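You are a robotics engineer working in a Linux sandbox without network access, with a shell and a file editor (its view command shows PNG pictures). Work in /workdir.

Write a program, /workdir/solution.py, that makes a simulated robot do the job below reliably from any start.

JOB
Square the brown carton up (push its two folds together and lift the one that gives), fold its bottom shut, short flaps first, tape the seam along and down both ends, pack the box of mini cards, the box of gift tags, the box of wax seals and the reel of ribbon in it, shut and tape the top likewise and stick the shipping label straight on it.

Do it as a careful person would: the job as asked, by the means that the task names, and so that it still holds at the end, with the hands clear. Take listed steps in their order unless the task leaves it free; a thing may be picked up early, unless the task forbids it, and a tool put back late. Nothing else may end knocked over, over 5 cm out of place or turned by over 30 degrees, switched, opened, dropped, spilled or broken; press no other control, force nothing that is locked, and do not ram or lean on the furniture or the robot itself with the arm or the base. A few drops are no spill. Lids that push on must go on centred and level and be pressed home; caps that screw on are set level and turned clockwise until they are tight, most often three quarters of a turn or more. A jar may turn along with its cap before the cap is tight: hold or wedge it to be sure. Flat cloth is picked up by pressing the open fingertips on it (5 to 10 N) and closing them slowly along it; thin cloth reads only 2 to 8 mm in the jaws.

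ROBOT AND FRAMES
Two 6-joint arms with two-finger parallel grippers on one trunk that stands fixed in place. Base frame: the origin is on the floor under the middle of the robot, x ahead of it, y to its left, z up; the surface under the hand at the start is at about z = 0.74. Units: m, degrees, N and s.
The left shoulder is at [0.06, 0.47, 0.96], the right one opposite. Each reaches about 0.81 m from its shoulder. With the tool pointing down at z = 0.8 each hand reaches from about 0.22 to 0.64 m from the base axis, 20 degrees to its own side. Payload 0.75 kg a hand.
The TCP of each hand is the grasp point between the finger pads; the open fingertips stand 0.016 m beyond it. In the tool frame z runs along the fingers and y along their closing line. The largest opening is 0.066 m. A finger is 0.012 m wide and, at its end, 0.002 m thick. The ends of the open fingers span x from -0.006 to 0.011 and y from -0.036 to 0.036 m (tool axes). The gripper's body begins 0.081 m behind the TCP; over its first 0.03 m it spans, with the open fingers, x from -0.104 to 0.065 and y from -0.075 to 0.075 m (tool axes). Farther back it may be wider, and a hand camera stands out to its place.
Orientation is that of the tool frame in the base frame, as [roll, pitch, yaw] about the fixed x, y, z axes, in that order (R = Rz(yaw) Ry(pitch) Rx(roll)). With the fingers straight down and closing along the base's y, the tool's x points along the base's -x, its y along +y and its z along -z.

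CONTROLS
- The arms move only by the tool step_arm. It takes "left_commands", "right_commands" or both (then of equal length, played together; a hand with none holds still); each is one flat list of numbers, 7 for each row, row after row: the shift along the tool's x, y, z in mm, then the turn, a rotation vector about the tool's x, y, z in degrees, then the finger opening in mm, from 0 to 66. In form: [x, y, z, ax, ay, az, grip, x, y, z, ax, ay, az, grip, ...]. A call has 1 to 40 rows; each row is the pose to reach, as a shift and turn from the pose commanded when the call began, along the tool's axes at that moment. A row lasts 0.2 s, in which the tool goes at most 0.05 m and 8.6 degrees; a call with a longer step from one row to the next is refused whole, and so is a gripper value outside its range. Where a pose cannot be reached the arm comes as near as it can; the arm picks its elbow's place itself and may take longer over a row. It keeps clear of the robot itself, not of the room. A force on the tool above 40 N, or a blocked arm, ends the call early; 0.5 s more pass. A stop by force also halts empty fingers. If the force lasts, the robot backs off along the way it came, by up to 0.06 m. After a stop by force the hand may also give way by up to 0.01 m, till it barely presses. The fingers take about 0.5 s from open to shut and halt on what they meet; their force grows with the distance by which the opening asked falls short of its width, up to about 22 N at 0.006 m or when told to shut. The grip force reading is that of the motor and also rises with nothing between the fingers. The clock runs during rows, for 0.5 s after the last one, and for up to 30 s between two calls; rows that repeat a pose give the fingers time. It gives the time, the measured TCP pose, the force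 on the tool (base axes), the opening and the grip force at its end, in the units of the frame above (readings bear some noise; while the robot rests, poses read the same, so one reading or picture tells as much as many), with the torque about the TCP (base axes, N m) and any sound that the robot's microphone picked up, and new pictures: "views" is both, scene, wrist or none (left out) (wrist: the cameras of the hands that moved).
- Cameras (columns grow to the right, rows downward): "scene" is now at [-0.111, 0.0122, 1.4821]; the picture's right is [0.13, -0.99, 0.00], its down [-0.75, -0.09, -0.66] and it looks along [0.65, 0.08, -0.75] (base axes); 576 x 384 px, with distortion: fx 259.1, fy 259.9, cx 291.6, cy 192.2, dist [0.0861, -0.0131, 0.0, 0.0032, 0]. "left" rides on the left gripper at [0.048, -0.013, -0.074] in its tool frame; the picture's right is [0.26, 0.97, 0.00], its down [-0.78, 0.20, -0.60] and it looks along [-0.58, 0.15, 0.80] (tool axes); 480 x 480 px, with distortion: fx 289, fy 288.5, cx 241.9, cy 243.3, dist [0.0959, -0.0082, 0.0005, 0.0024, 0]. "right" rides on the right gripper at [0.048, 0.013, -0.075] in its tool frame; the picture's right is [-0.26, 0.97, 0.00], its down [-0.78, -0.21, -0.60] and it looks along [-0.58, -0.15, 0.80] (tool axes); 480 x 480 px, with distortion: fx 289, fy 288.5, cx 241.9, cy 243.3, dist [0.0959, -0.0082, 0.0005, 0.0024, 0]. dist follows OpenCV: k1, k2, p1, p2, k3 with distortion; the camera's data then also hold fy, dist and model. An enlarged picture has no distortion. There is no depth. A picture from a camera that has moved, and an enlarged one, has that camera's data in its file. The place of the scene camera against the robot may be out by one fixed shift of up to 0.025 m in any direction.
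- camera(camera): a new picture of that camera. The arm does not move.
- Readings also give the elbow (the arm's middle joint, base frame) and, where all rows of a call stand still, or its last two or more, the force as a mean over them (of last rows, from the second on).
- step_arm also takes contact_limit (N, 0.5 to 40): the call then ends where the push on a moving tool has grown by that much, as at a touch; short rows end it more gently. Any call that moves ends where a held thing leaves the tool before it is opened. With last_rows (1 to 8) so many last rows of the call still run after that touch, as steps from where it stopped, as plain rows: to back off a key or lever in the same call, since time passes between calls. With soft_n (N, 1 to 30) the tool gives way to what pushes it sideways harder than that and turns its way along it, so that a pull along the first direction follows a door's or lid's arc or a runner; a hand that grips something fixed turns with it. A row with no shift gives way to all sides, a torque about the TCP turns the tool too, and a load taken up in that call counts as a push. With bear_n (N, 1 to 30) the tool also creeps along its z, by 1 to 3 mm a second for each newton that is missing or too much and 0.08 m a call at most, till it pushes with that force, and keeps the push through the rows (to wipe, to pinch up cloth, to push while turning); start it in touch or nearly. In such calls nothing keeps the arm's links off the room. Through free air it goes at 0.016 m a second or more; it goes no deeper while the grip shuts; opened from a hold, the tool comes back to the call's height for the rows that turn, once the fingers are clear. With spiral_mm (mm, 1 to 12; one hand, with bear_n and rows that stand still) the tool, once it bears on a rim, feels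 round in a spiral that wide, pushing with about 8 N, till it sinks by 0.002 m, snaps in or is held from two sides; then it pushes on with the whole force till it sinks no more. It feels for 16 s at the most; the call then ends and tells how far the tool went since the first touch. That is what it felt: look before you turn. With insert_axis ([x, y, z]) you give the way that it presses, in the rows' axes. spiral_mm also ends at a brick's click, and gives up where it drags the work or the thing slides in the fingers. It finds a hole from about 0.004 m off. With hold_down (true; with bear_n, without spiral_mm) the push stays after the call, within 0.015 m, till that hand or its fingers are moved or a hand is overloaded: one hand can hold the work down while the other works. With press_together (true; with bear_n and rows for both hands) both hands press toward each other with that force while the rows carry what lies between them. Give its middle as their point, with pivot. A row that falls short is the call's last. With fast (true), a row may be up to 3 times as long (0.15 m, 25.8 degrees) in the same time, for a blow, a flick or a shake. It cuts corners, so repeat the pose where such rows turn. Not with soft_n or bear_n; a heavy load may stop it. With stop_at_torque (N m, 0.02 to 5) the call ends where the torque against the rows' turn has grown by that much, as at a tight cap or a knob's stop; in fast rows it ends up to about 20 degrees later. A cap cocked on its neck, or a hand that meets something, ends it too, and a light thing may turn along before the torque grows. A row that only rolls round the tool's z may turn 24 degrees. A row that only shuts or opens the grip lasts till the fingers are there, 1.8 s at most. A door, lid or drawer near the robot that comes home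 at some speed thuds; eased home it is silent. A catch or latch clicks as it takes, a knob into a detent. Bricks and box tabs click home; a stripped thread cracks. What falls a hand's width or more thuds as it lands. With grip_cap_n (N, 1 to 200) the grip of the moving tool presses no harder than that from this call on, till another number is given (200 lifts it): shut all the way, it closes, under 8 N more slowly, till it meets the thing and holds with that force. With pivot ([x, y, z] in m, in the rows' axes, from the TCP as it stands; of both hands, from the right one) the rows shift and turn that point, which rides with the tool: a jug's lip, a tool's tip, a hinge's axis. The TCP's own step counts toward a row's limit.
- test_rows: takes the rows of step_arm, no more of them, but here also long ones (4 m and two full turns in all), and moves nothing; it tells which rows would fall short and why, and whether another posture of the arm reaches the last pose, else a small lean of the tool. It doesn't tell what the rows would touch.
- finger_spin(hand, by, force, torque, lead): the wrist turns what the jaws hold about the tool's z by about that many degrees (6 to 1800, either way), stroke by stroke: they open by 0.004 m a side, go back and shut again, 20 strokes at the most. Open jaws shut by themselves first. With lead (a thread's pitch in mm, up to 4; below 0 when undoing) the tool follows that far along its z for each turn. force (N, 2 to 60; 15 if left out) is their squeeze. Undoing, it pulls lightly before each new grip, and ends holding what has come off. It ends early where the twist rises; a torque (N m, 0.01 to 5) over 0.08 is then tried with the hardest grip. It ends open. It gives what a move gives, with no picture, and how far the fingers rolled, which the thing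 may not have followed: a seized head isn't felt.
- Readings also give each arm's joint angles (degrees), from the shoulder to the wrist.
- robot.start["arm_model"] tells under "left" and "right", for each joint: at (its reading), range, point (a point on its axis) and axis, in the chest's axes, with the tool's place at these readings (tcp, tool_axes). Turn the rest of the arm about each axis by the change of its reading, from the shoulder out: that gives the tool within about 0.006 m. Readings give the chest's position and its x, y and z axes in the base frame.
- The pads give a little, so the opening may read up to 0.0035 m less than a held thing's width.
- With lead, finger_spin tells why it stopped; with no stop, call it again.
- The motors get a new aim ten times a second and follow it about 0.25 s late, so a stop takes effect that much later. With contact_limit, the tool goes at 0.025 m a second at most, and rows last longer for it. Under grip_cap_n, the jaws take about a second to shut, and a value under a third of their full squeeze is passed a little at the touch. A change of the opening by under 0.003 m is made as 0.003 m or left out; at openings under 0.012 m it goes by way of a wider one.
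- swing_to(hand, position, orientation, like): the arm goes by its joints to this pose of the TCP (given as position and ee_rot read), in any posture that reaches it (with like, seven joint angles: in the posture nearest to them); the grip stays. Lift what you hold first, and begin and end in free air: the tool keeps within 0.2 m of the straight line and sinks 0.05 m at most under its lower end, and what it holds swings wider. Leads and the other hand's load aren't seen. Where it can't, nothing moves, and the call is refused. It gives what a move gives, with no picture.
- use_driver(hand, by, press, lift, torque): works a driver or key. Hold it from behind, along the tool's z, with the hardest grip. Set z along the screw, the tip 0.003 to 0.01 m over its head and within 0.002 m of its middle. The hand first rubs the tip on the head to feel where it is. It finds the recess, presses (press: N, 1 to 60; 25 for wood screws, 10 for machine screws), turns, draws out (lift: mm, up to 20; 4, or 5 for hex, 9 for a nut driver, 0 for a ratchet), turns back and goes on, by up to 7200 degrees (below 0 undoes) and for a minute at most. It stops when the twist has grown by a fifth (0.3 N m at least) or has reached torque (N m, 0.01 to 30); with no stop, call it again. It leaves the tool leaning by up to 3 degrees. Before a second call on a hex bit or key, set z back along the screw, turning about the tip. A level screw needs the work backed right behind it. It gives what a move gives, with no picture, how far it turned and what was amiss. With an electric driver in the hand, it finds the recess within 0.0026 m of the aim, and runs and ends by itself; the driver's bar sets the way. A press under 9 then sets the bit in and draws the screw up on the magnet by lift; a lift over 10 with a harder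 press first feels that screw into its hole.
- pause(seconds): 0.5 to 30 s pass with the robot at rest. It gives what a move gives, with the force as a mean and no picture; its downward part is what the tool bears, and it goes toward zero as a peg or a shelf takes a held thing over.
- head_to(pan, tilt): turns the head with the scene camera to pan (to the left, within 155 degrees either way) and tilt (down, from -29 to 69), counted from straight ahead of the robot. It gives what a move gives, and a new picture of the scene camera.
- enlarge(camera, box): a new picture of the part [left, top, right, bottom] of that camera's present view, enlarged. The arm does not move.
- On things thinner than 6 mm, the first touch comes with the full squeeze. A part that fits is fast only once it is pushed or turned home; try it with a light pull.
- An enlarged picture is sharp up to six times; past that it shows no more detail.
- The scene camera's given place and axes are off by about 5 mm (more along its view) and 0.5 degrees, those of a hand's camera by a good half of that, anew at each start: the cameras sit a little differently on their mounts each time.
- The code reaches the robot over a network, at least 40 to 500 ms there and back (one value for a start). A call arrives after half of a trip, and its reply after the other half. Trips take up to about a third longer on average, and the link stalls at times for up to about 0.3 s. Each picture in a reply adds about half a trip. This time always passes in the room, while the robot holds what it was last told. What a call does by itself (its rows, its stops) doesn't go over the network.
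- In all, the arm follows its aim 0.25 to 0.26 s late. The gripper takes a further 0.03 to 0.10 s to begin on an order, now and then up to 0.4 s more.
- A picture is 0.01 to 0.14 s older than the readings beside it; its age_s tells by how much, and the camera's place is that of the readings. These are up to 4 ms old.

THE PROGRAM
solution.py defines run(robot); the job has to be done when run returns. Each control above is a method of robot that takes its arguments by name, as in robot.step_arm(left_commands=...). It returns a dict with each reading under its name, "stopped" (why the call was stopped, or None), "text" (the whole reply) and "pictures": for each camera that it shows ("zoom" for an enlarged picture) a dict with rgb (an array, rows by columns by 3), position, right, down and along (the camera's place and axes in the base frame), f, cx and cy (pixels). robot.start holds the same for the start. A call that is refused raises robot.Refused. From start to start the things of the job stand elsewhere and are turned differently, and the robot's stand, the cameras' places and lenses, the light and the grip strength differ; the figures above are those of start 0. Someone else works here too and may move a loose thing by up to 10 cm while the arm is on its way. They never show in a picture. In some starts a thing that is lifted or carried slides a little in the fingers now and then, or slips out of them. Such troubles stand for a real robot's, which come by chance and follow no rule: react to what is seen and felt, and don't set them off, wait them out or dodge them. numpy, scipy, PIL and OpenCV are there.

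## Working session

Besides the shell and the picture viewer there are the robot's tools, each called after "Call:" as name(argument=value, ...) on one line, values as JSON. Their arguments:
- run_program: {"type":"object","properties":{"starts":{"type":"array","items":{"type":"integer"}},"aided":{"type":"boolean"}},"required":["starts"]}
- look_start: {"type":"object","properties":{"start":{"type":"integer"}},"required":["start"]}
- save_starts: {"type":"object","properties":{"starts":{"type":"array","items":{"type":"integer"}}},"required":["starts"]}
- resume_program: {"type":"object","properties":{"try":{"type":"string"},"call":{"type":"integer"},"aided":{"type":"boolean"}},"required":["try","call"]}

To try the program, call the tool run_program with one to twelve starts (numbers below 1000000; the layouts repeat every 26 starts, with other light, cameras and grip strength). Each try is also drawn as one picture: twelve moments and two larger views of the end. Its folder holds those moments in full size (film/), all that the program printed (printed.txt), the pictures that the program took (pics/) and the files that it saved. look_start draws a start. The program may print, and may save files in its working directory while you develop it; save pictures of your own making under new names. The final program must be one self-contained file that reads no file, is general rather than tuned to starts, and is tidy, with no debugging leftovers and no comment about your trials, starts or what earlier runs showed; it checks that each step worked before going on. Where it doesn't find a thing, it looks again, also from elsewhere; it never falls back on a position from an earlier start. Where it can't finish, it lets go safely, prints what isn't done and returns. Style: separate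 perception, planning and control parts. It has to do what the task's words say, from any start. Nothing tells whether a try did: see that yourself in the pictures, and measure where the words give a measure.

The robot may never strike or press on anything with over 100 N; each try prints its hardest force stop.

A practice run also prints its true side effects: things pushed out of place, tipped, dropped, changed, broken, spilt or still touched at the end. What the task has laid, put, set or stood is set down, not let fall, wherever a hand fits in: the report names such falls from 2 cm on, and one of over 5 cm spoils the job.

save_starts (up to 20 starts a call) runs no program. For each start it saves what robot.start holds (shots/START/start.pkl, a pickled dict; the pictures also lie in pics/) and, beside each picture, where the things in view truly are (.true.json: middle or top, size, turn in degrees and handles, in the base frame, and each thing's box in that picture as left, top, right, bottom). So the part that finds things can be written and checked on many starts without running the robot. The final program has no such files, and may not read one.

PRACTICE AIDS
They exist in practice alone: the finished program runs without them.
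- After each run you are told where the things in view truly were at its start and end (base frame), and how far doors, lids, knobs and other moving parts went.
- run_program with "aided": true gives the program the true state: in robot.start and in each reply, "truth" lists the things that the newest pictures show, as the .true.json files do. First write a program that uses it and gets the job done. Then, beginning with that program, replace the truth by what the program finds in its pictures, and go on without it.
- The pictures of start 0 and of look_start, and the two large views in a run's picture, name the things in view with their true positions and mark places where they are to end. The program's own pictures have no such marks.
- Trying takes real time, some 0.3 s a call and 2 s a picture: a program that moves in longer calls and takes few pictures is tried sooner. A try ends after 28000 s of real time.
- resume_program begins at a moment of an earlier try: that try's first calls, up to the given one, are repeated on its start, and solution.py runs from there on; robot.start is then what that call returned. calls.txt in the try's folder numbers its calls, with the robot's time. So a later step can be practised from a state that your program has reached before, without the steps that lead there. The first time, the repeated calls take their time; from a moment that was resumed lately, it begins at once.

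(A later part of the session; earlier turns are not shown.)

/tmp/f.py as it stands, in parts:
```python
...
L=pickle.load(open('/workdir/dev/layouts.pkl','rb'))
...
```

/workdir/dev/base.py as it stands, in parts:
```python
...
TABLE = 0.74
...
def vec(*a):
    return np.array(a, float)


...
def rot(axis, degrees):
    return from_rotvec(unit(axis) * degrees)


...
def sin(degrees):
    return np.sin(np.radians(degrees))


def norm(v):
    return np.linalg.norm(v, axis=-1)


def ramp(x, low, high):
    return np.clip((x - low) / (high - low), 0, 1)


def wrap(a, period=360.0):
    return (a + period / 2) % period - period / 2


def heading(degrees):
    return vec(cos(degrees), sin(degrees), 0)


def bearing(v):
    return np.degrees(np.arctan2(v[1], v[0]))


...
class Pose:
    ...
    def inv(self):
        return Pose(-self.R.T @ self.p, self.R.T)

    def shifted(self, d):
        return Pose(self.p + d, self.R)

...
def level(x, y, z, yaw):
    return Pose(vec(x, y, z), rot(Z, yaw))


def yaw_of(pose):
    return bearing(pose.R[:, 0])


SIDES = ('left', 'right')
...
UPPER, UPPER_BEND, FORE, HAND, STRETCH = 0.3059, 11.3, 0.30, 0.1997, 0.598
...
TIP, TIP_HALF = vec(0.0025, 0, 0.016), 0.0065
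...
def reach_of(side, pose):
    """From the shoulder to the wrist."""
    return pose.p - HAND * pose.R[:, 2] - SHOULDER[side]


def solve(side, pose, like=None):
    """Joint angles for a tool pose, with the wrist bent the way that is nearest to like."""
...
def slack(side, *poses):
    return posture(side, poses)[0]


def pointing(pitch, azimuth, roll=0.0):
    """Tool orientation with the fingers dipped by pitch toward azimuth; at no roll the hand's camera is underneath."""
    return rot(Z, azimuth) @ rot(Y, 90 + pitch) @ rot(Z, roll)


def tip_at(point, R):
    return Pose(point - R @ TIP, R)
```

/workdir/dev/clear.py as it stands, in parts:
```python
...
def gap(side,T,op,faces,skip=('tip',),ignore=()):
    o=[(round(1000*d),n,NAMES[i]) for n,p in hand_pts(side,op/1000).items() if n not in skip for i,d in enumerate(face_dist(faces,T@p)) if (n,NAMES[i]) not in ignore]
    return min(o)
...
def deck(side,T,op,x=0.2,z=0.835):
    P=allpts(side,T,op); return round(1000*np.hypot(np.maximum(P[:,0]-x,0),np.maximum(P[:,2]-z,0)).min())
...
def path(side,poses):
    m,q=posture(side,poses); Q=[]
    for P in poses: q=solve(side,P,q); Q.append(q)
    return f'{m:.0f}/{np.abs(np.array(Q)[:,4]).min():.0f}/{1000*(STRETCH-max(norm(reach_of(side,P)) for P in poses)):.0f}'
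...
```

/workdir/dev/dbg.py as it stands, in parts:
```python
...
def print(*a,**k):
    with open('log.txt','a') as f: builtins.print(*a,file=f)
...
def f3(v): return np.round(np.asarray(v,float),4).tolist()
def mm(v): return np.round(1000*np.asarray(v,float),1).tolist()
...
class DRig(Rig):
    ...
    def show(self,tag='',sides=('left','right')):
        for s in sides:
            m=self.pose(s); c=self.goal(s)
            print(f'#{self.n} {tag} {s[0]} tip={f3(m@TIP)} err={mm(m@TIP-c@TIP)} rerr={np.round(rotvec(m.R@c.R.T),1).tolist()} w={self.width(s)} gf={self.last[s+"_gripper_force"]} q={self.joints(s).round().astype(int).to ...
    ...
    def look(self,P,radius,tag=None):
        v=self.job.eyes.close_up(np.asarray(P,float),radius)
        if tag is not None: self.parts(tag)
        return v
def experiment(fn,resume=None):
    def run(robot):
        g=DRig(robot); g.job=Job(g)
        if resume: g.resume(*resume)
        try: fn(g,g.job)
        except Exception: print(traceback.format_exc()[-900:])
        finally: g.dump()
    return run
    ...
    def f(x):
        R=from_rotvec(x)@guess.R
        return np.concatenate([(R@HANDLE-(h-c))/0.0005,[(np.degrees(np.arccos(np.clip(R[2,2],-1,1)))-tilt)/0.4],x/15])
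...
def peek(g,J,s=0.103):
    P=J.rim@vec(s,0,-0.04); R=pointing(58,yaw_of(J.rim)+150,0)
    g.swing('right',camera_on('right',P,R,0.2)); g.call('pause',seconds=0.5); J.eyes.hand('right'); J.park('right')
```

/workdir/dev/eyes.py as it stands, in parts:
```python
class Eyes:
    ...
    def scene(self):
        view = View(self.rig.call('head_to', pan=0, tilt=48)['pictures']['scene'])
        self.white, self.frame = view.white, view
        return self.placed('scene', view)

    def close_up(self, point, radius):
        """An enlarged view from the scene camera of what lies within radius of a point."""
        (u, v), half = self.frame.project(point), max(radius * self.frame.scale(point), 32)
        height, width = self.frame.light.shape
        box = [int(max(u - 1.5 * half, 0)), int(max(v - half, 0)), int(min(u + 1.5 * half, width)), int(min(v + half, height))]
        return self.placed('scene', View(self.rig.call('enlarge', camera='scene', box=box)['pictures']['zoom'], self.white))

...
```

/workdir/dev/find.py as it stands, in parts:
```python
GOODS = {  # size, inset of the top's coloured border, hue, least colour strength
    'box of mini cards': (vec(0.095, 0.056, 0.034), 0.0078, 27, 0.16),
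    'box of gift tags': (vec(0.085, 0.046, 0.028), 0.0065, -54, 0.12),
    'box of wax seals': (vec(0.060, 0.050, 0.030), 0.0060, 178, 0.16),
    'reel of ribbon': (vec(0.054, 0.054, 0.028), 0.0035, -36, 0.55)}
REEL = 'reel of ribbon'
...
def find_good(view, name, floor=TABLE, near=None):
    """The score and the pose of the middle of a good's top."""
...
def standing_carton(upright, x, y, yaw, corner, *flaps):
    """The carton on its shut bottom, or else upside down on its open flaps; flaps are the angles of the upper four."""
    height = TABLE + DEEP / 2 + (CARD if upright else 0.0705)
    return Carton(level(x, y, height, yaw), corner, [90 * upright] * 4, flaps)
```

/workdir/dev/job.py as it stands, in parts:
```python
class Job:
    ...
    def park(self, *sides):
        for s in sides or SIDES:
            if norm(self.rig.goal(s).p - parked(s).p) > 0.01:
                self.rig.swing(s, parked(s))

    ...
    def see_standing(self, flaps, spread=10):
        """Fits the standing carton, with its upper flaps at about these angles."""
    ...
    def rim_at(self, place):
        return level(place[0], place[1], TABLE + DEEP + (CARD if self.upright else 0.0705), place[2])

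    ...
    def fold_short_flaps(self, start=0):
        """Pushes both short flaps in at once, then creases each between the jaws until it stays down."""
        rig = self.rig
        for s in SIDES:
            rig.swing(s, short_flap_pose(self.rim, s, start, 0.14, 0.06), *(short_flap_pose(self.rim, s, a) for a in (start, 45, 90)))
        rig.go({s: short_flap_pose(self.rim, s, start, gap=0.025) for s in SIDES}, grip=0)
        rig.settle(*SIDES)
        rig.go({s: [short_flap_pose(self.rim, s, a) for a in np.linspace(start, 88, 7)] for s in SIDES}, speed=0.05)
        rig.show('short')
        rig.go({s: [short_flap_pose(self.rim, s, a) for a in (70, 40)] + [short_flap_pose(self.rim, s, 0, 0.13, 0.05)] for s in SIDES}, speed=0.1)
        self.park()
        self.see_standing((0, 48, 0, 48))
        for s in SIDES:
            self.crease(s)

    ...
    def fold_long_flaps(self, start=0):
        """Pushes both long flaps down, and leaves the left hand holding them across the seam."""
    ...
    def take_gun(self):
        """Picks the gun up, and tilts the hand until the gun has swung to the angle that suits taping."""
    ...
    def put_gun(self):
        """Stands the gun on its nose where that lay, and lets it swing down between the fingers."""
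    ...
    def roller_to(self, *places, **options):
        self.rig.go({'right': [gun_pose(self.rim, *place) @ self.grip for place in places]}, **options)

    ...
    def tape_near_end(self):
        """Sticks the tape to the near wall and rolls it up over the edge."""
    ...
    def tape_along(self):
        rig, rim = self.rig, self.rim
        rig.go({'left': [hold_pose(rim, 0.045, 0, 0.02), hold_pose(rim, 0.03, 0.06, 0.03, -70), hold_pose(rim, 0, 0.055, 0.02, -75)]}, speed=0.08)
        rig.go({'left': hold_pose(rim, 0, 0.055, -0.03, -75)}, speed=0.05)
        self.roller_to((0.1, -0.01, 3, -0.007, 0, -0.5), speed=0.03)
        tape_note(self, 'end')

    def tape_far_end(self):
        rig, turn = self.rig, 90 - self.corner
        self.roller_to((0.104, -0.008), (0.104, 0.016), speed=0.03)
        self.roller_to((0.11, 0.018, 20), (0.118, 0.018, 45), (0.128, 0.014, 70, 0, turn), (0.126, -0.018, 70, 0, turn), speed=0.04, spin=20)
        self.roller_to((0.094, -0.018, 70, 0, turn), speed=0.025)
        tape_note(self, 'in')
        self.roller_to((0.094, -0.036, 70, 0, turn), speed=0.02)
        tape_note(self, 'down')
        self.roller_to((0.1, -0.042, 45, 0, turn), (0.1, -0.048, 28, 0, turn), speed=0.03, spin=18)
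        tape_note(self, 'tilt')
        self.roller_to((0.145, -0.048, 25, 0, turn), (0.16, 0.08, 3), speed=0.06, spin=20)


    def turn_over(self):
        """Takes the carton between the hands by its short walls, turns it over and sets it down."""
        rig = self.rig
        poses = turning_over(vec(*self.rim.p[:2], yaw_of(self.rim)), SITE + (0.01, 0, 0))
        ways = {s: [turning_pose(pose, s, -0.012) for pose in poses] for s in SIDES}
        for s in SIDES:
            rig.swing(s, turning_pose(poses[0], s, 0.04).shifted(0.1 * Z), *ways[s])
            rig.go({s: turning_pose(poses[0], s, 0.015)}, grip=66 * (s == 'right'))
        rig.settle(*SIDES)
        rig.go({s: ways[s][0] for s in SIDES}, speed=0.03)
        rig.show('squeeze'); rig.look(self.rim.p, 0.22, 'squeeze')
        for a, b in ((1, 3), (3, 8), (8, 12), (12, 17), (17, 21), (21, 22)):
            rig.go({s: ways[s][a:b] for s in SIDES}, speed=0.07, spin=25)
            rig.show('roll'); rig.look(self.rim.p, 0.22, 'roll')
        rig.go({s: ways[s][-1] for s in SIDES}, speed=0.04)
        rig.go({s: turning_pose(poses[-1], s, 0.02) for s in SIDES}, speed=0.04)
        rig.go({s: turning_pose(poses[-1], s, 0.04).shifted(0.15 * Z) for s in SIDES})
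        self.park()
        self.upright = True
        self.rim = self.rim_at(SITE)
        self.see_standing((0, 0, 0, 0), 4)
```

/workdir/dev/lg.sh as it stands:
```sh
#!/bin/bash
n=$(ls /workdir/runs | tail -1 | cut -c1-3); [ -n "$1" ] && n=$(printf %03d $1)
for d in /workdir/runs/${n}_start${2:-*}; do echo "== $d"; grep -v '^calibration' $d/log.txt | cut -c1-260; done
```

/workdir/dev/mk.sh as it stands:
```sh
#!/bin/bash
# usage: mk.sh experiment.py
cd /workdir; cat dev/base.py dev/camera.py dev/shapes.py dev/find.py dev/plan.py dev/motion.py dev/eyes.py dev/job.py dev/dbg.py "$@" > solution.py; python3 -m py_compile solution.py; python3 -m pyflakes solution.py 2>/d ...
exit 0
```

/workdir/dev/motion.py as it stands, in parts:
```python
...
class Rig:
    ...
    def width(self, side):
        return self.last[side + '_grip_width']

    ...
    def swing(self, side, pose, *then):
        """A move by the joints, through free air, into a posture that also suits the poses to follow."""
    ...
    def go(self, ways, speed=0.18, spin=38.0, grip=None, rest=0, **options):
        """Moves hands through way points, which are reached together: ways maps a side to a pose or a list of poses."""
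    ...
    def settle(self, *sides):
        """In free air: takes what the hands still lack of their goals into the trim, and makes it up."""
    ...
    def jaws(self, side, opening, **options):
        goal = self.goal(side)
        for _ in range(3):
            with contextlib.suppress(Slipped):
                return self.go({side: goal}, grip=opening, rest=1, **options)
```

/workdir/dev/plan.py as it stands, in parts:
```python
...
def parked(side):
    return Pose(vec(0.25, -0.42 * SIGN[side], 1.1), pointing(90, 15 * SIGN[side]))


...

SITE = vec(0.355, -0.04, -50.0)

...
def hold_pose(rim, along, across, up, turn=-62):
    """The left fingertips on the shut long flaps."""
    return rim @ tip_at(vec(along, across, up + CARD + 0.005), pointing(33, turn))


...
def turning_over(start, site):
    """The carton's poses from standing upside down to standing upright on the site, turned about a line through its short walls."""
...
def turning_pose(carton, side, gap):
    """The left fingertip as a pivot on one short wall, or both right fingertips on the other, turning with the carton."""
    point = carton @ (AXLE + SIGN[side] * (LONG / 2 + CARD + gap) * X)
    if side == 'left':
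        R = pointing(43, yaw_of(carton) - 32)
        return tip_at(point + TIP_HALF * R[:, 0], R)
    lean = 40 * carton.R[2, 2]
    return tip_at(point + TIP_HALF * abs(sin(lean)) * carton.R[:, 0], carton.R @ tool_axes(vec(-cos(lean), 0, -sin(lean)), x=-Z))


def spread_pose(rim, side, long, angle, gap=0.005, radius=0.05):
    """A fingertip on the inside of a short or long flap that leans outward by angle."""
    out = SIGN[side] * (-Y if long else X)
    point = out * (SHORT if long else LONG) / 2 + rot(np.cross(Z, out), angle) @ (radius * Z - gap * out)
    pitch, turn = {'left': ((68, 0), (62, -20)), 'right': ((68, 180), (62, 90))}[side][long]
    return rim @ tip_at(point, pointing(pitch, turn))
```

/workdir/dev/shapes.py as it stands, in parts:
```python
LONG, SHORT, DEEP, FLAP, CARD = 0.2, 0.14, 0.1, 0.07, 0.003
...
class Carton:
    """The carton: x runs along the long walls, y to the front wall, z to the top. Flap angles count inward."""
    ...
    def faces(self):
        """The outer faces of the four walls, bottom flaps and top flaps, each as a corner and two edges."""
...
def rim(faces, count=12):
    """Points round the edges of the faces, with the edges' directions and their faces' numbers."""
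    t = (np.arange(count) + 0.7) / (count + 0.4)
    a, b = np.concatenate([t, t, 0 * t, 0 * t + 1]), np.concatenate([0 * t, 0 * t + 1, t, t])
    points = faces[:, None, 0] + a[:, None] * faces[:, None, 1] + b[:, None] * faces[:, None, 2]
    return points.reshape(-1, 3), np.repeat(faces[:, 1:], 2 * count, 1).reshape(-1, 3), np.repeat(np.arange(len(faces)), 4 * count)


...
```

View /workdir/out/m.png

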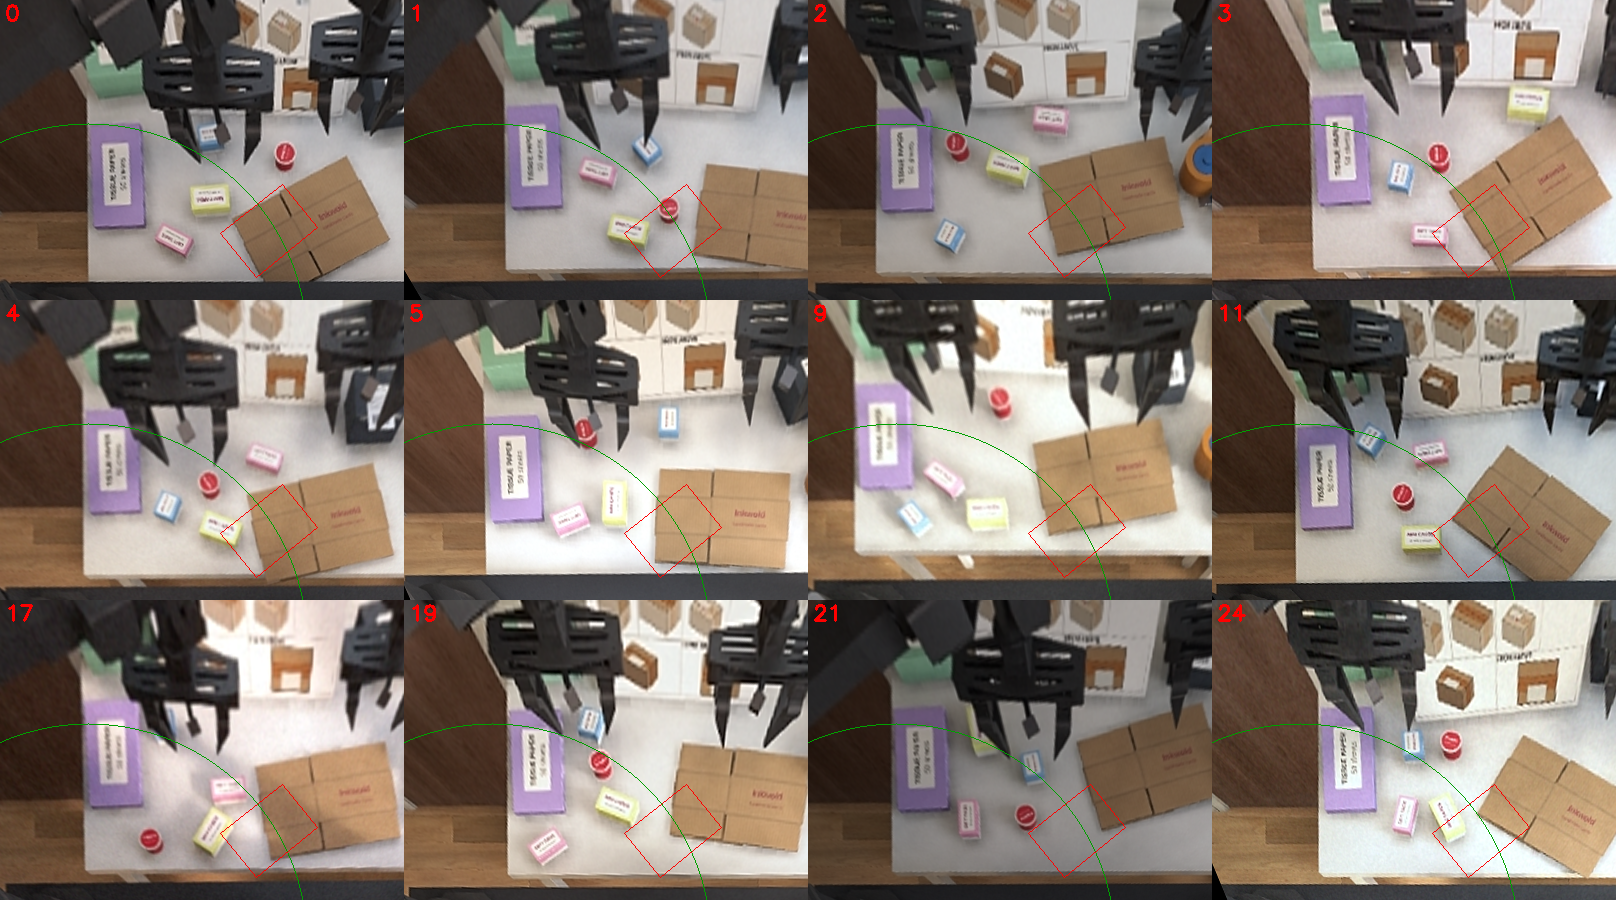

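```bash
cd /workdir && python3 - <<'E'
s=open('dev/plan.py').read()
s=s.replace("SITE = vec(0.355, -0.04, -50.0)","SITE, PACKING_SITE = vec(0.355, -0.04, -50.0), vec(0.352, 0.0, -50.0)")
s=s.replace("R = pointing(43, yaw_of(carton) - 32)","R = pointing(44, yaw_of(carton) - 36)")
s+='''

def block(pose, length, width, height):
    """An obstacle that stands on the table under a pose."""
    return level(*pose.p[:2], TABLE, yaw_of(pose)), vec(length / 2, width / 2, height)


DECK = block(Pose(np.zeros(3)), 0.4, 2, 0.095)


def gaps(points, blocks):
    """The distance from each point to the nearest block."""
    return np.min([norm(np.maximum(np.abs(pose.inv() @ points) - half, 0)) for pose, half in blocks], 0)


def clearance(pose, blocks):
    """How far an open hand is from the blocks, taking its fingers, rail and cameras as balls."""
    balls = np.array([(0.0025 - 0.007 * t, s * (0.034 + 0.012 * t), 0.013 - 0.09 * t, 0.003 + 0.015 * t)
                      for t in np.linspace(0, 1, 8) for s in (1, -1)] + [(0.004, y, -0.095, 0.022) for y in np.linspace(-0.058, 0.058, 5)]
                     + [(-0.087, 0, -0.115, 0.026), (0.052, 0, -0.08, 0.018)])
    return (gaps(pose @ balls[:, :3], blocks) - balls[:, 3]).min()


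def comfort(side, *poses):
    """Slack, in which a straight wrist counts as a limit too."""
    return min(slack(side, *poses), min(solve(side, pose)[4] for pose in poses) - 3)


def backed(pose, distance):
    return pose @ Pose(-distance * Z)


def raised(side, pose, height=0.97):
    """The pose high above this one, drawn toward the shoulder as far as reach asks."""
    pose = pose.shifted((height - pose.p[2]) * Z)
    reach = reach_of(side, pose)
    return pose.shifted(min(np.sqrt(0.58 ** 2 - reach[2] ** 2) - norm(reach[:2]), 0) * heading(bearing(reach)))


def grasp(turn, lean, cant=0):
    """The hand on a good, in the frame of the middle of the good's top."""
    return level(0, 0, -0.018, turn) @ tip_at(0.01 * sin(lean) * X, pointing(90 - lean, 0) @ rot(X, cant))


def choose_grasp(name, top, blocks, leans, sides=SIDES):
    """The easiest hand and grasp for a good, or None."""
    options = []
    for side, turn, lean, cant in itertools.product(sides, range(0, 360, 30 if name == REEL else 180), leans, (0, -9, 9)):
        pose = top @ grasp(turn, lean, cant)
        spare = STRETCH - max(norm(reach_of(side, backed(pose, back))) for back in (0, 0.07))
        room = min(clearance(backed(pose, back), blocks) for back in (0, 0.04)) if spare > 0.012 else 0
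        if room > 0.005:
            cost = abs(lean - 5) / 10 + abs(cant) / 4 + 3 * ramp(spare, 0.04, 0.012) + 3 * ramp(room, 0.02, 0.005)
            options.append((cost + abs(solve(side, pose)[5]) / 200, side, (turn, lean, cant)))
    return next(((side, hold) for _, side, hold in sorted(options)
                 if comfort(side, *(backed(top @ grasp(*hold), back) for back in (0.07, 0))) > 12), None)


PACKING = dict(zip(GOODS, (  # place along and across the seam, height of what it lies on, the hand's lean along the seam and its most tilt
    (-0.0255, 0, 0.006, 0, 5), (0.0415, 0, 0.005, 10, 5), (-0.002, 0.032, 0.039, 5, 20), (-0.002, -0.033, 0.039, 5, 20))))


def packing_leans(name):
    return range(-7, PACKING[name][4] + 14, 6)


def packing_pose(rim, name, side, lean):
    """The hand that sets a good, which it holds with this lean, down in the carton."""
    along, across, floor, slant, tilt = PACKING[name]
    size, options = GOODS[name][0], []
    for way in [np.sign(across)] if across else (1, -1):
        hand = Pose(np.zeros(3), rot(Y, -slant) @ pointing(90 - np.clip(lean - 5, 5, tilt), 90 * way))
        good = hand @ grasp(0, lean).inv()
        corners = good @ (np.array(list(itertools.product((-0.5, 0.5), (-0.5, 0.5), (-1, 0)))) * size)
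        middle = corners.mean(0)
        options.append(rim @ hand.shifted(vec(along - middle[0], across - middle[1], floor - DEEP - CARD - corners[:, 2].min())))
    return max(options, key=lambda pose: slack(side, pose))
'''
open('dev/plan.py','w').write(s)
s=open('dev/job.py').read()
s=s.replace("SITE + (0.01, 0, 0))","PACKING_SITE)").replace("""        self.upright = True
        self.rim = self.rim_at(SITE)""","""        self.upright = True
        self.rim = self.rim_at(PACKING_SITE)""")
s=s.replace("""        rig.show('squeeze'); rig.look(self.rim.p, 0.22, 'squeeze')
        for a, b in ((1, 3), (3, 8), (8, 12), (12, 17), (17, 21), (21, 22)):
            rig.go({s: ways[s][a:b] for s in SIDES}, speed=0.07, spin=25)
            rig.show('roll'); rig.look(self.rim.p, 0.22, 'roll')
""","""        rig.go({s: ways[s][1:-1] for s in SIDES}, speed=0.07, spin=25)
""")
s+='''
    def spread_flaps(self):
        """Bends the top flaps outward, two at a time, to make room for a hand."""
        rig = self.rig
        for long, angle in ((False, 70), (True, 105)):
            ways = {s: [spread_pose(self.rim, s, long, a) for a in np.linspace(0, angle, 8)] for s in SIDES}
            starts = {s: spread_pose(self.rim, s, long, 0, 0.022) for s in SIDES}
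            for s in SIDES:
                rig.swing(s, raised(s, ways[s][3], 0.98), starts[s], *ways[s])
            rig.go({s: [starts[s].shifted(0.06 * Z), starts[s].shifted(0.035 * Z)] for s in SIDES}, grip=0)
            rig.settle(*SIDES)
            rig.go({s: [starts[s]] + ways[s] for s in SIDES}, speed=0.05)
            rig.show('spread'); rig.look(self.rim.p, 0.2, 'spread')
            rig.go({s: [ways[s][5], ways[s][3], raised(s, ways[s][3], 0.98)] for s in SIDES}, speed=0.1)
            self.park()
            self.see_standing((-55 * long, -35) * 2)

    def see_goods(self, names):
        view = self.eyes.scene()
        view = self.eyes.close_up(vec(0.45, 0.17, TABLE), 0.27)
        found = {name: find_good(view, name) for name in names}
        print('goods', [(round(float(score), 2), f3(top.p[:2]), round(yaw_of(top))) for score, top in found.values()])
        return {name: top for name, (score, top) in found.items() if score > 0.45}

    def take_good(self, name, top, side, hold):
        rig, pose = self.rig, top @ grasp(*hold)
        rig.swing(side, raised(side, backed(pose, 0.07)), pose)
        rig.go({side: backed(pose, 0.07)}, grip=66)
        rig.settle(side)
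        score, seen = find_good(self.eyes.hand(side), name, near=top.p)
        print('hand', round(float(score), 2), mm(seen.p - top.p), round(wrap(yaw_of(seen) - yaw_of(top), 180), 1))
        pose = level(*seen.p, yaw_of(top) + wrap(yaw_of(seen) - yaw_of(top), 180)) @ grasp(*hold)
        rig.go({side: backed(pose, 0.028)}, speed=0.1)
        rig.settle(side)
        rig.go({side: pose}, speed=0.05)
        rig.show('grasp', [side])
        rig.jaws(side, 0)
        rig.show('shut', [side])
        rig.go({side: [backed(pose, 0.06), raised(side, backed(pose, 0.06))]}, speed=0.12)

    def put_in(self, name, side, lean):
        rig, pose = self.rig, packing_pose(self.rim, name, side, lean)
        over = pose.shifted((0.9 - pose.p[2]) * Z)
        rig.swing(side, raised(side, pose), over, pose)
        rig.go({side: over}, speed=0.1)
        rig.settle(side)
        rig.go({side: pose}, speed=0.06)
        rig.show('in', [side]); rig.look(self.rim.p, 0.2, 'in')
        rig.jaws(side, 1000 * rig.width(side) + 10)
        rig.go({side: [backed(pose, 0.03), over, raised(side, pose)]}, speed=0.1)
        self.park(side)

    def carton_blocks(self, rim):
        return [block(rim, LONG + 0.09, SHORT, 0.165), block(rim, LONG, SHORT + 0.13, 0.15)]

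    def pack(self):
        names = list(GOODS)
        while names:
            goods, name = self.see_goods(names), names.pop(0)
            top = goods.pop(name)
            blocks = [DECK] + self.carton_blocks(self.rim) + [block(pose, *GOODS[other][0]) for other, pose in goods.items()]
            choice = choose_grasp(name, top, blocks, packing_leans(name))
            print(name, choice)
            self.take_good(name, top, *choice)
            self.put_in(name, choice[0], choice[1][1])
            self.see_standing(self.flaps)
            goods_note(self)
'''
open('dev/job.py','w').write(s)
s=open('dev/dbg.py').read()
s+='''
def goods_note(J):
    g=J.rig
    print(' in rim:',*[f"{n.split()[-1]} {mm(J.rim.inv()@np.array(t['centre'])+0.103*Z)} yaw {wrap(t['yaw']-yaw_of(J.rim),180):.0f} tilt {t.get('tilt')};" for n,t in g.fresh.items() if n in GOODS])
'''
open('dev/dbg.py','w').write(s)
E
cat > /tmp/g.py <<'E'
exec(open('/tmp/f.py').read().split('AX=')[0])
rimp=level(*PACKING_SITE[:2],0.843,PACKING_SITE[2])
F=standing_carton(True,*PACKING_SITE,90,-55,-35,-55,-35).faces(); F=np.vstack([F[:4],F[8:]])
for side in SIDES:
  for name in GOODS:
    for lean in (packing_leans(name)[0],5,packing_leans(name)[-1]):
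        T=packing_pose(rimp,name,side,lean); over=T.shifted((0.9-T.p[2])*Z)
        print(side,name[-5:],lean,mm(rimp.inv()@(T@TIP)+0.103*Z),gap(side,T,1000*GOODS[name][0][1]+9,F,()),path(side,[raised(side,T),over,T]),mm(raised(side,T).p-T.p)[:2],round(solve(side,T)[5]))
C=turning_over(SITE,PACKING_SITE)
TL=[turning_pose(c,'left',0) for c in C]; TR=[turning_pose(c,'right',0) for c in C]; F=[Carton(c,90,[90]*4,[0]*4).faces() for c in C]
print(path('right',TR),path('left',TL),min(deck('left',T,0) for T in TL),min(gap('left',T,0,f) for T,f in zip(TL,F)))
J=Job.__new__(Job); t0=time.time()
for s,l in L.items():
    goods={n:level(v[0],v[1],TABLE+GOODS[n][0][2],v[2]) for n,v in zip(GOODS,l['goods'].values() if isinstance(l['goods'],dict) else l['goods'])}; o=[]
    for n in list(goods):
        top=goods.pop(n); B=[DECK]+J.carton_blocks(rimp)+[block(p,*GOODS[k][0]) for k,p in goods.items()]
        c=choose_grasp(n,top,B,packing_leans(n)); o.append('ok' if c else ('move%s%d'%(lambda c:(c[0][0],c[1][1]))(choose_grasp(n,top,B,range(-45,46,9))) if choose_grasp(n,top,B,range(-45,46,9)) else 'XX(%.2f,%.2f)'%tuple(top.p[:2])))
    print(s,*o,end=' | ')
print(time.time()-t0)
E
python3 /tmp/g.py
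```

```text
left cards -7 [-25.5, 1.0, 31.3] (14, 'cube', 'botF') 24/62/32 [0.0, 0.0] -86
left cards 5 [-25.5, -0.9, 22.0] (9, 'cube', 'botF') 23/61/32 [0.0, 0.0] -86
left cards 17 [-25.5, -2.7, 30.9] (16, 'cube', 'botF') 23/62/32 [0.0, 0.0] -86
left  tags -7 [42.2, 0.4, 27.1] (8, 'cube', 'botF') 16/58/18 [-7.6, 11.5] -86
left  tags 5 [42.2, -0.9, 18.8] (4, 'cube', 'botF') 16/57/18 [-7.7, 11.6] -86
left  tags 17 [42.3, -2.0, 26.7] (10, 'cube', 'botF') 16/58/18 [-7.8, 11.8] -86
left seals -7 [-1.7, 31.4, 58.8] (26, 'finger', 'botF') 25/63/28 [0.0, 0.0] 100
left seals 5 [-1.7, 32.9, 53.1] (24, 'finger', 'botF') 24/62/28 [0.0, 0.0] 100
left seals 29 [-1.7, 36.3, 56.9] (30, 'cube', 'botB') 22/68/23 [0.0, 0.0] 111
left ibbon -7 [-1.6, -32.6, 56.4] (25, 'finger', 'botB') 24/62/23 [0.0, 0.0] -82
left ibbon 5 [-1.7, -33.9, 51.3] (22, 'finger', 'botB') 23/61/23 [0.0, 0.0] -82
left ibbon 29 [-1.6, -37.2, 54.6] (27, 'cube', 'botF') 24/60/32 [0.0, 0.0] -97
right cards -7 [-25.5, -1.0, 31.3] (14, 'cube', 'botB') 19/62/18 [-2.2, -4.0] 22
right cards 5 [-25.5, 0.9, 22.0] (9, 'cube', 'botB') 18/62/18 [-3.0, -5.5] 22
right cards 17 [-25.5, 2.7, 30.9] (16, 'cube', 'botB') 19/63/18 [-3.8, -6.9] 22
right  tags -7 [42.2, -0.4, 27.1] (8, 'cube', 'botB') 21/63/24 [0.0, 0.0] 23
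right  tags 5 [42.2, 0.9, 18.8] (4, 'cube', 'botB') 20/62/23 [0.0, 0.0] 23
right  tags 17 [42.3, 2.0, 26.7] (10, 'cube', 'botB') 20/63/22 [0.0, 0.0] 23
right seals -7 [-1.7, 31.4, 58.8] (26, 'finger', 'botF') 14/74/7 [-16.6, -28.4] 21
right seals 5 [-1.7, 32.9, 53.1] (24, 'finger', 'botF') 12/74/6 [-17.3, -29.5] 21
right seals 29 [-1.7, 36.3, 56.9] (28, 'cube', 'botB') 25/49/36 [0.0, 0.0] 29
right ibbon -7 [-1.6, -32.6, 56.4] (25, 'finger', 'botB') 16/76/18 [-1.6, -2.9] -158
right ibbon 5 [-1.7, -33.9, 51.3] (22, 'finger', 'botB') 16/75/18 [-1.1, -1.9] -158
right ibbon 29 [-1.6, -37.2, 54.6] (28, 'cube', 'botF') -15/102/-7 [-24.0, -39.7] -160
17/41/63 36/24/146 13 (8, 'finger', 'wallL')
0 XX(0.41,0.16) ok ok XX(0.53,-0.03) | 1 XX(0.33,0.11) ok XX(0.54,0.06) XX(0.39,0.00) | 2 ok XX(0.63,0.07) ok ok | 3 XX(0.63,-0.11) XX(0.32,0.13) ok ok | 4 XX(0.35,0.12) XX(0.53,0.01) ok ok | 5 XX(0.39,0.14) ok XX(0.59,0.01) ok | 6 ok ok ok ok | 7 ok ok ok ok | 8 movel36 ok ok ok | 9 ok ok ok movel36 | 10 ok ok ok ok | 11 movel-45 ok ok ok | 12 ok ok ok ok | 13 ok XX(0.42,0.12) ok ok | 14 ok ok ok ok | 15 ok ok ok ok | 16 ok ok ok ok | 17 XX(0.33,0.15) XX(0.44,0.11) ok ok | 18 ok ok ok ok | 19 XX(0.41,0.14) ok ok ok | 20 ok ok ok ok | 21 ok ok ok XX(0.38,0.13) | 22 ok ok ok ok | 23 ok ok ok ok | 24 XX(0.38,0.09) ok ok ok | 25 ok ok ok ok | 10.673070192337036
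```

```bash
cd /workdir && sed -i 's/np.clip(lean - 5, 5, tilt)/np.clip(lean - 5, 2, tilt)/; s/(-0.0255, 0, 0.006, 0, 5), (0.0415, 0, 0.005, 10, 5)/(-0.0255, 0, 0.006, 0, 2), (0.0415, 0, 0.005, 10, 2)/; s/return range(-7, PACKING\[name\]\[4\] + 14, 6)/return range(-10, PACKING[name][4] + 14, 6)/; s/cost = abs(lean - 5) \/ 10/cost = abs(lean - 2) \/ 10/' dev/plan.py && sed -i '/^J=Job/,$d' /tmp/g.py && python3 /tmp/g.py | head -6; cat > exp/a21.py <<'E'
def main(g,J):
    J.see_standing((90,92,90,92),3)
    J.turn_over()
    J.spread_flaps()
    J.pack()
run=experiment(main,('076_start16',219))
E
dev/mk.sh exp/a21.py
```

```text
left cards -10 [-25.5, 1.5, 31.2] (17, 'rail', 'botL') 23/63/31 [0.0, 0.0] -83
left cards 5 [-25.5, -0.8, 24.4] (13, 'd405', 'botB') 23/62/30 [0.0, 0.0] -83
left cards 14 [-25.5, -2.2, 31.0] (17, 'rail', 'botL') 23/63/30 [0.0, 0.0] -83
left  tags -10 [42.2, 0.9, 27.0] (12, 'd405', 'botB') 16/59/18 [-8.2, 12.9] -83
left  tags 5 [42.2, -0.7, 21.0] (6, 'd405', 'botB') 15/58/18 [-8.3, 13.0] -83
left  tags 14 [42.3, -1.5, 26.8] (10, 'd405', 'botB') 16/59/18 [-8.3, 13.2] -83
```

Call:
resume_program(try="076_start16", call=219, aided=true)

```text
start 16: the program ran to its end; ended at 579 s after 135 calls; force stops 0; side effects: none; picture: runs/078_start16/film.png
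truly, at the start (base frame, m): brown carton middle [0.44, 0.0, 0.741], turned -90.0 degrees; box of mini cards middle [0.299, 0.243, 0.757], turned -88.0 degrees; brown carton inside top [0.395, 0.0, 0.813], turned -90.0 degrees; box of gift tags middle [0.345, 0.384, 0.754], turned -103.0 degrees; box of wax seals middle [0.606, 0.231, 0.755], turned -131.0 degrees; reel of ribbon middle [0.492, 0.278, 0.754], turned -41.0 degrees; shipping label middle [0.648, -0.27, 0.815], turned -90.0 degrees; brown carton back bottom flap middle [0.355, -0.14, 0.75], turned to 0.0 degrees (shut 90.0, open 0.0); brown carton front bottom flap middle [0.355, 0.0, 0.741], turned to 0.0 degrees (shut 90.0, open 0.0); brown carton back wall middle [0.44, -0.14, 0.75], turned to 178.0 degrees (shut 90.0, open 0.0); brown carton left bottom flap middle [0.358, 0.03, 0.747], turned to 0.0 degrees (shut 90.0, open 0.0); brown carton left wall middle [0.44, 0.03, 0.747], turned to 2.0 degrees (shut 90.0, open 0.0); brown carton back top flap middle [0.525, -0.14, 0.75], turned to 0.0 degrees (shut 90.0, open 0.0); brown carton front top flap middle [0.525, 0.0, 0.741], turned to 0.0 degrees (shut 90.0, open 0.0); brown carton left top flap middle [0.522, 0.03, 0.747], turned to 0.0 degrees (shut 90.0, open 0.0); blue tape gun middle [0.474, -0.416, 0.769], turned 10.0 degrees
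truly, at the end (base frame, m): brown carton middle [0.398, 0.047, 0.791], turned -55.0 degrees; box of mini cards middle [0.324, 0.024, 0.763], turned 34.0 degrees; box of gift tags middle [0.366, -0.034, 0.76], turned -145.0 degrees; box of wax seals middle [0.367, 0.025, 0.793], turned -146.0 degrees; reel of ribbon middle [0.309, -0.013, 0.792], turned -155.0 degrees; shipping label middle [0.648, -0.27, 0.815], turned -90.0 degrees; brown carton left top flap middle [0.275, 0.099, 0.87], turned to -25.0 degrees (shut 90.0, open 0.0); blue tape gun middle [0.47, -0.426, 0.769], turned 13.0 degrees; brown carton right top flap middle [0.409, -0.093, 0.869], turned to -28.8 degrees (shut 90.0, open 0.0); brown carton back top flap middle [0.263, -0.054, 0.866], turned to -46.9 degrees (shut 90.0, open 0.0); brown carton left wall middle [0.284, 0.088, 0.791], turned to 87.2 degrees (shut 90.0, open 0.0)
truly, parts that move: brown carton back bottom flap turns from 90 (shut) to 0 (open) degrees: 0 at the start, 0 to 90.4 on the way, 90.1 at the end; brown carton front bottom flap turns from 90 (shut) to 0 (open) degrees: 0 at the start, 0 to 90.2 on the way, 90.1 at the end; brown carton back wall turns from 90 (shut) to 0 (open) degrees: 178 at the start, 92.8 to 178 on the way, 92.8 at the end; brown carton left bottom flap turns from 90 (shut) to 0 (open) degrees: 0 at the start, 0 to 90.4 on the way, 89.8 at the end; brown carton left wall turns from 90 (shut) to 0 (open) degrees: 2 at the start, 2 to 87.2 on the way, 87.2 at the end; brown carton back top flap turns from 90 (shut) to 0 (open) degrees: 0 at the start, -93.3 to 1.5 on the way, -46.9 at the end; brown carton front top flap turns from 90 (shut) to 0 (open) degrees: 0 at the start, -93.2 to 0.9 on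 the way, -46.6 at the end; brown carton left top flap turns from 90 (shut) to 0 (open) degrees: 0 at the start, -54.2 to 0.6 on the way, -25 at the end
```

```bash
cd /workdir && dev/lg.sh; dev/mm.py 5 0.5 - 230-400
```

```text
== /workdir/runs/078_start16
#220 standing [0.3586, -0.0407] [-45.2, 92.6, 90.1, 92.0, 89.9, 92.0] 0.69 TRUE 0.3519 -0.0471 -46.2 87.2 fb=90.2 rb=91.9
#235 standing [0.3571, 0.0064] [-52.9, 87.8, 1.1, 0.9, 0.8, 0.3] 0.79 TRUE n o   t r u t h
#242 spread l tip=[0.2728, 0.1188, 0.8737] err=[3.4, -3.4, 8.9] rerr=[-0.9, -0.7, 0.2] w=0.0 gf=25.6 q=[61, 5, 122, -5, 30, 12]
#242 spread r tip=[0.4399, -0.1053, 0.87] err=[-4.9, 4.1, 5.2] rerr=[0.5, 0.1, 0.3] w=0.0 gf=25.7 q=[35, 39, 68, 20, 78, -97]
#243 spread carton [0.405, 0.047, 0.791] -55.0 90 bw=92.8 fb=90.1 lb=89.9 lt=-54.2 lw=87.2 rb=89.9 rt=-61.2 rw=87.2
#247 standing [0.3554, 0.0082] [-53.6, 88.2, 1.1, -29.3, 0.3, -26.3] 0.75 TRUE n o   t r u t h
#254 spread l tip=[0.4458, 0.0767, 0.8437] err=[-5.8, -2.6, 8.8] rerr=[-0.6, -0.4, -0.2] w=0.0 gf=26.1 q=[40, 31, 90, 26, 37, -52]
#254 spread r tip=[0.2616, -0.0641, 0.8423] err=[2.4, -1.3, 7.4] rerr=[0.3, -0.4, -0.4] w=0.0 gf=25.3 q=[71, 16, 116, -37, 32, 63]
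#255 spread carton [0.402, 0.041, 0.791] -55.0 90 Bb=90.2 Bt=-93.3 bw=92.8 fb=90.1 ft=-93.2 lt=-25.0 lw=87.2 rt=-28.9 rw=87.2
#259 standing [0.352, 0.0034] [-55.4, 87.4, -53.7, -25.2, -55.5, -26.6] 0.74 TRUE n o   t r u t h
goods [(0.91, [0.3039, 0.2519], -88), (0.94, [0.3499, 0.3952], 77), (0.8, [0.6146, 0.2419], 49), (0.86, [0.4999, 0.2892], 0)]
box of mini cards ('left', (180, 2, 0))
hand 0.87 [-0.8, -5.4, 0.0] 0.0
#268 grasp l tip=[0.3019, 0.2458, 0.7581] err=[-1.1, -1.0, 2.1] rerr=[-0.5, -0.3, 0.1] w=0.066 gf=0.0 q=[44, 20, 126, -1, 35, 137]
#269 shut l tip=[0.3016, 0.2463, 0.7567] err=[-1.5, -0.6, 0.7] rerr=[-0.4, -0.2, 0.2] w=0.0542 gf=32.6 q=[44, 20, 126, -1, 35, 137]
#276 in l tip=[0.3354, 0.0259, 0.7681] err=[-1.8, 1.7, 6.1] rerr=[0.0, 0.0, -0.4] w=0.0542 gf=32.6 q=[58, 46, 72, 3, 61, -89]
#277 in carton [0.402, 0.042, 0.791] -56.0 90 Bb=90.2 Bt=-47.0 bw=92.8 fb=90.1 lb=89.8 lt=-25.0 lw=87.2 rb=89.9 rw=87.2
#281 standing [0.3519, 0.0034] [-55.4, 87.4, -53.3, -24.5, -55.5, -26.5] 0.76 TRUE n o   t r u t h
 in rim: cards [-25.6, -11.4, 23.0] yaw 88 tilt 5; tags [-317.0, 210.7, 14.0] yaw -48 tilt 0; seals [-42.8, 338.4, 15.0] yaw -76 tilt 0; ribbon [-146.3, 271.4, 14.0] yaw 14 tilt 0;
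goods [(0.94, [0.3499, 0.3952], 77), (0.8, [0.6146, 0.2419], 49), (0.86, [0.4999, 0.2892], 0)]
box of gift tags ('left', (180, 2, 0))
hand 0.87 [-4.1, -6.1, 0.0] 0.0
#294 grasp l tip=[0.3481, 0.3895, 0.7515] err=[2.4, 0.7, 1.5] rerr=[0.0, -0.3, -0.0] w=0.0642 gf=0.1 q=[15, 18, 133, 5, 29, -92]
#295 shut l tip=[0.3479, 0.3893, 0.7508] err=[2.2, 0.6, 0.8] rerr=[-0.0, -0.4, -0.0] w=0.0441 gf=32.6 q=[15, 18, 133, 5, 29, -92]
#302 in l tip=[0.3755, -0.029, 0.7619] err=[-0.1, 2.5, 3.0] rerr=[0.1, -0.3, 0.1] w=0.0441 gf=33.2 q=[58, 53, 60, 2, 56, -89]
#303 in carton [0.402, 0.042, 0.791] -56.0 90 Bb=90.2 Bt=-46.9 bw=92.8 fb=90.1 ft=-46.6 lb=89.8 rb=89.9 rt=-28.8 rw=87.2
#307 standing [0.3483, 0.0087] [-55.2, 87.4, -53.1, -24.3, -55.4, -26.6] 0.74 TRUE 0.3413 0.0034 -55.2 87.2 bt=-46.9 lt=-25.0 rt=-28.8
 in rim: cards [-26.5, -11.2, 23.0] yaw 89 tilt 5; tags [45.1, -9.9, 20.0] yaw -90 tilt 0; seals [-35.4, 338.5, 15.0] yaw -76 tilt 0; ribbon [-139.1, 271.7, 14.0] yaw 14 tilt 0;
goods [(0.8, [0.6146, 0.2419], 49), (0.86, [0.4999, 0.2892], 0)]
box of wax seals ('left', (0, 8, 9))
hand 0.85 [-4.8, -4.1, 0.0] 1.0
#318 grasp l tip=[0.6094, 0.236, 0.7526] err=[-1.3, -2.9, 0.6] rerr=[0.1, -0.1, -0.2] w=0.066 gf=0.1 q=[25, 55, 58, -6, 56, 77]
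#319 shut l tip=[0.6108, 0.2357, 0.7529] err=[0.1, -3.2, 0.9] rerr=[-0.0, -0.4, -0.2] w=0.05 gf=32.6 q=[25, 55, 58, -6, 56, 77]
#325 in l tip=[0.3728, 0.0296, 0.7989] err=[-1.7, 0.6, 3.3] rerr=[-0.5, -0.4, -0.2] w=0.05 gf=33.0 q=[56, 42, 73, -3, 59, 92]
#326 in carton [0.398, 0.047, 0.791] -55.0 90 Bb=90.2 bw=92.8 fb=90.1 ft=-46.6 lb=89.8 lt=-25.0 lw=87.2 rb=89.8 rw=87.2
#330 standing [0.3483, 0.0087] [-55.2, 87.4, -53.1, -24.4, -55.5, -26.5] 0.74 TRUE 0.3413 0.0034 -55.2 87.2 bt=-46.9 lt=-25.0 rt=-28.8
 in rim: cards [-26.4, -11.3, 23.0] yaw 89 tilt 5; tags [45.2, -9.9, 20.0] yaw -90 tilt 0; seals [-1.9, 24.1, 53.0] yaw 89 tilt 5; ribbon [-139.1, 271.7, 14.0] yaw 14 tilt 0;
goods [(0.86, [0.4999, 0.2892], 0)]
reel of ribbon ('left', (330, 2, 0))
hand 0.7 [-5.4, -4.1, 0.0] 0.0
#341 grasp l tip=[0.4928, 0.2853, 0.7491] err=[-2.0, 0.3, -0.9] rerr=[0.1, 0.3, 0.3] w=0.066 gf=0.2 q=[24, 39, 91, 1, 48, -7]
#342 shut l tip=[0.4934, 0.2848, 0.7485] err=[-1.4, -0.1, -1.5] rerr=[0.1, 0.1, 0.3] w=0.0522 gf=33.0 q=[24, 39, 91, 1, 48, -7]
#349 in l tip=[0.3191, -0.0076, 0.7939] err=[-0.9, 1.4, 2.6] rerr=[-0.2, -0.3, -0.1] w=0.0522 gf=32.6 q=[62, 44, 72, 2, 59, -85]
#350 in carton [0.398, 0.047, 0.791] -55.0 90 Bb=90.2 Bt=-46.9 bw=92.8 fb=90.1 lb=89.8 lt=-25.0 lw=87.2 rb=89.8 rw=87.2
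#354 standing [0.3483, 0.0087] [-55.2, 87.4, -53.0, -24.4, -55.5, -26.5] 0.74 TRUE 0.3413 0.0034 -55.2 87.2 bt=-46.9 lt=-25.0 rt=-28.8
 in rim: cards [-26.4, -11.3, 23.0] yaw 89 tilt 5; tags [45.1, -9.9, 20.0] yaw -90 tilt 0; seals [-2.7, 24.6, 53.0] yaw 89 tilt 5; ribbon [-4.6, -44.7, 52.0] yaw 80 tilt 5;
wall 383 s, sim 579.0 calls 354
/workdir/runs/078_start16 25 (1440, 960)
```

View /workdir/out/m.png

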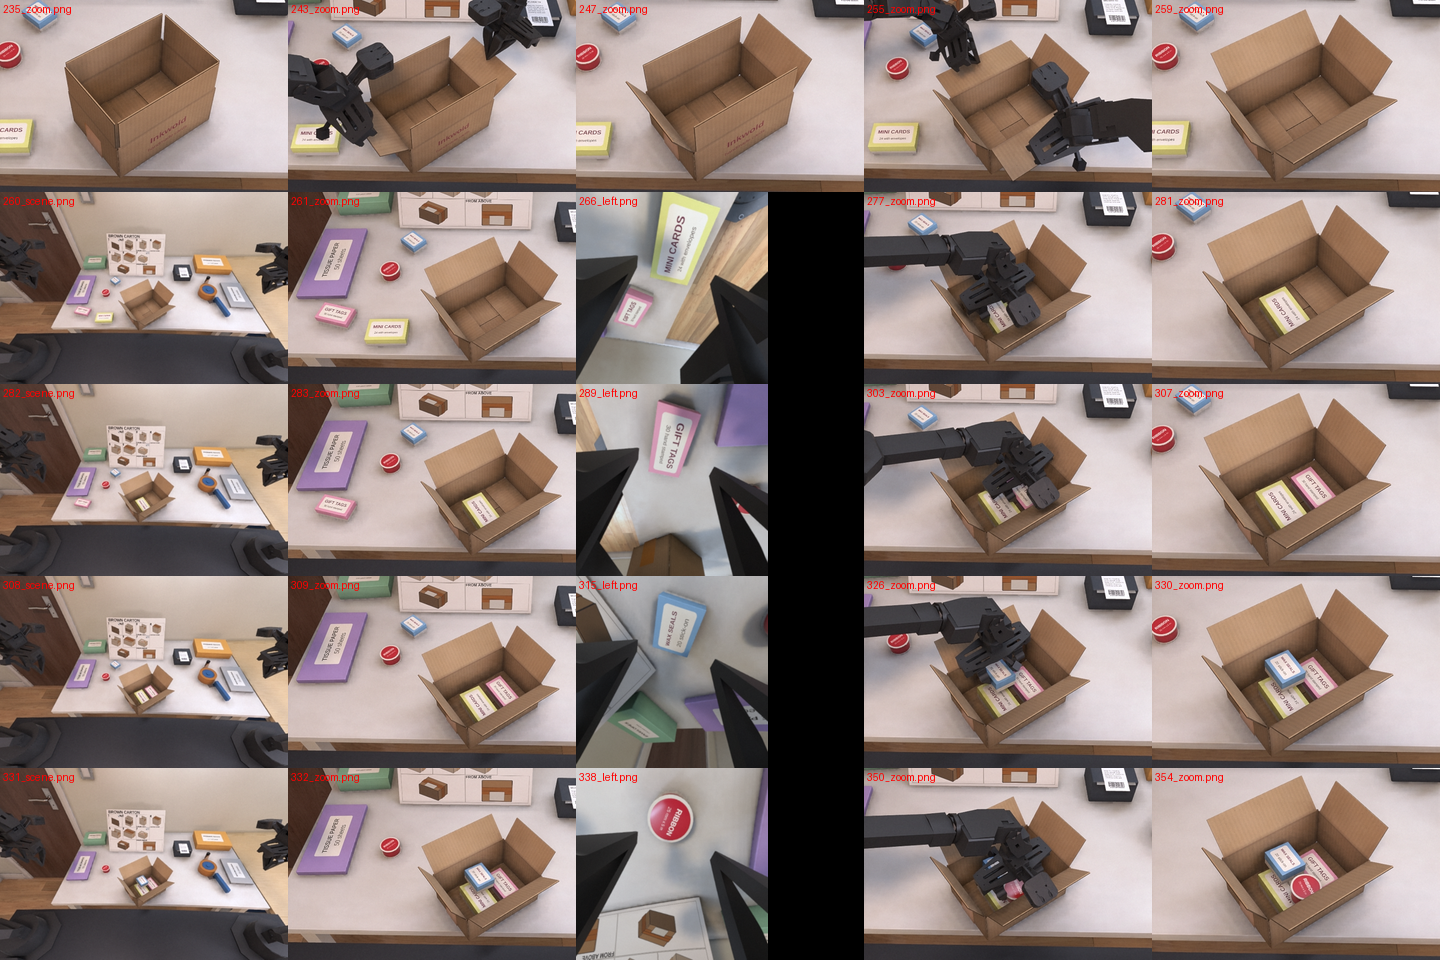

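```bash
cd /workdir
python3 - <<'E'
s=open('dev/job.py').read()
s=s.replace("((False, 70), (True, 105))","((False, 80), (True, 118))")
s=s.replace("self.see_standing((0, 48, 0, 48))","self.see_standing((self.flaps[0], 48, self.flaps[2], 48))")
s=s.replace("        self.roller_to((0.145, -0.048, 25, 0, turn), (0.16, 0.08, 3), speed=0.06, spin=20)","""        self.roller_to((0.145, -0.048, 25, 0, turn), (0.16, 0.08, 3), speed=0.06, spin=20)

    def tape(self):
        self.take_gun()
        self.tape_near_end()
        self.tape_along()
        self.tape_far_end()
        self.rig.go({'left': hold_pose(self.rim, 0, 0.07, 0.08, -75)})
        self.park('left')
        self.put_gun()""")
open('dev/job.py','w').write(s)
E
cat > exp/a22.py <<'E'
def main(g,J):
    J.fold_short_flaps(-27); g.look(J.rim.p,0.17,'short'); goods_note(J)
    J.fold_long_flaps(-47)
    J.tape()
    J.see_standing((90,92,90,92),3); peek(g,J)
run=experiment(main,('078_start16',354))
E
dev/mk.sh exp/a22.py
```

```text
(no output)
```

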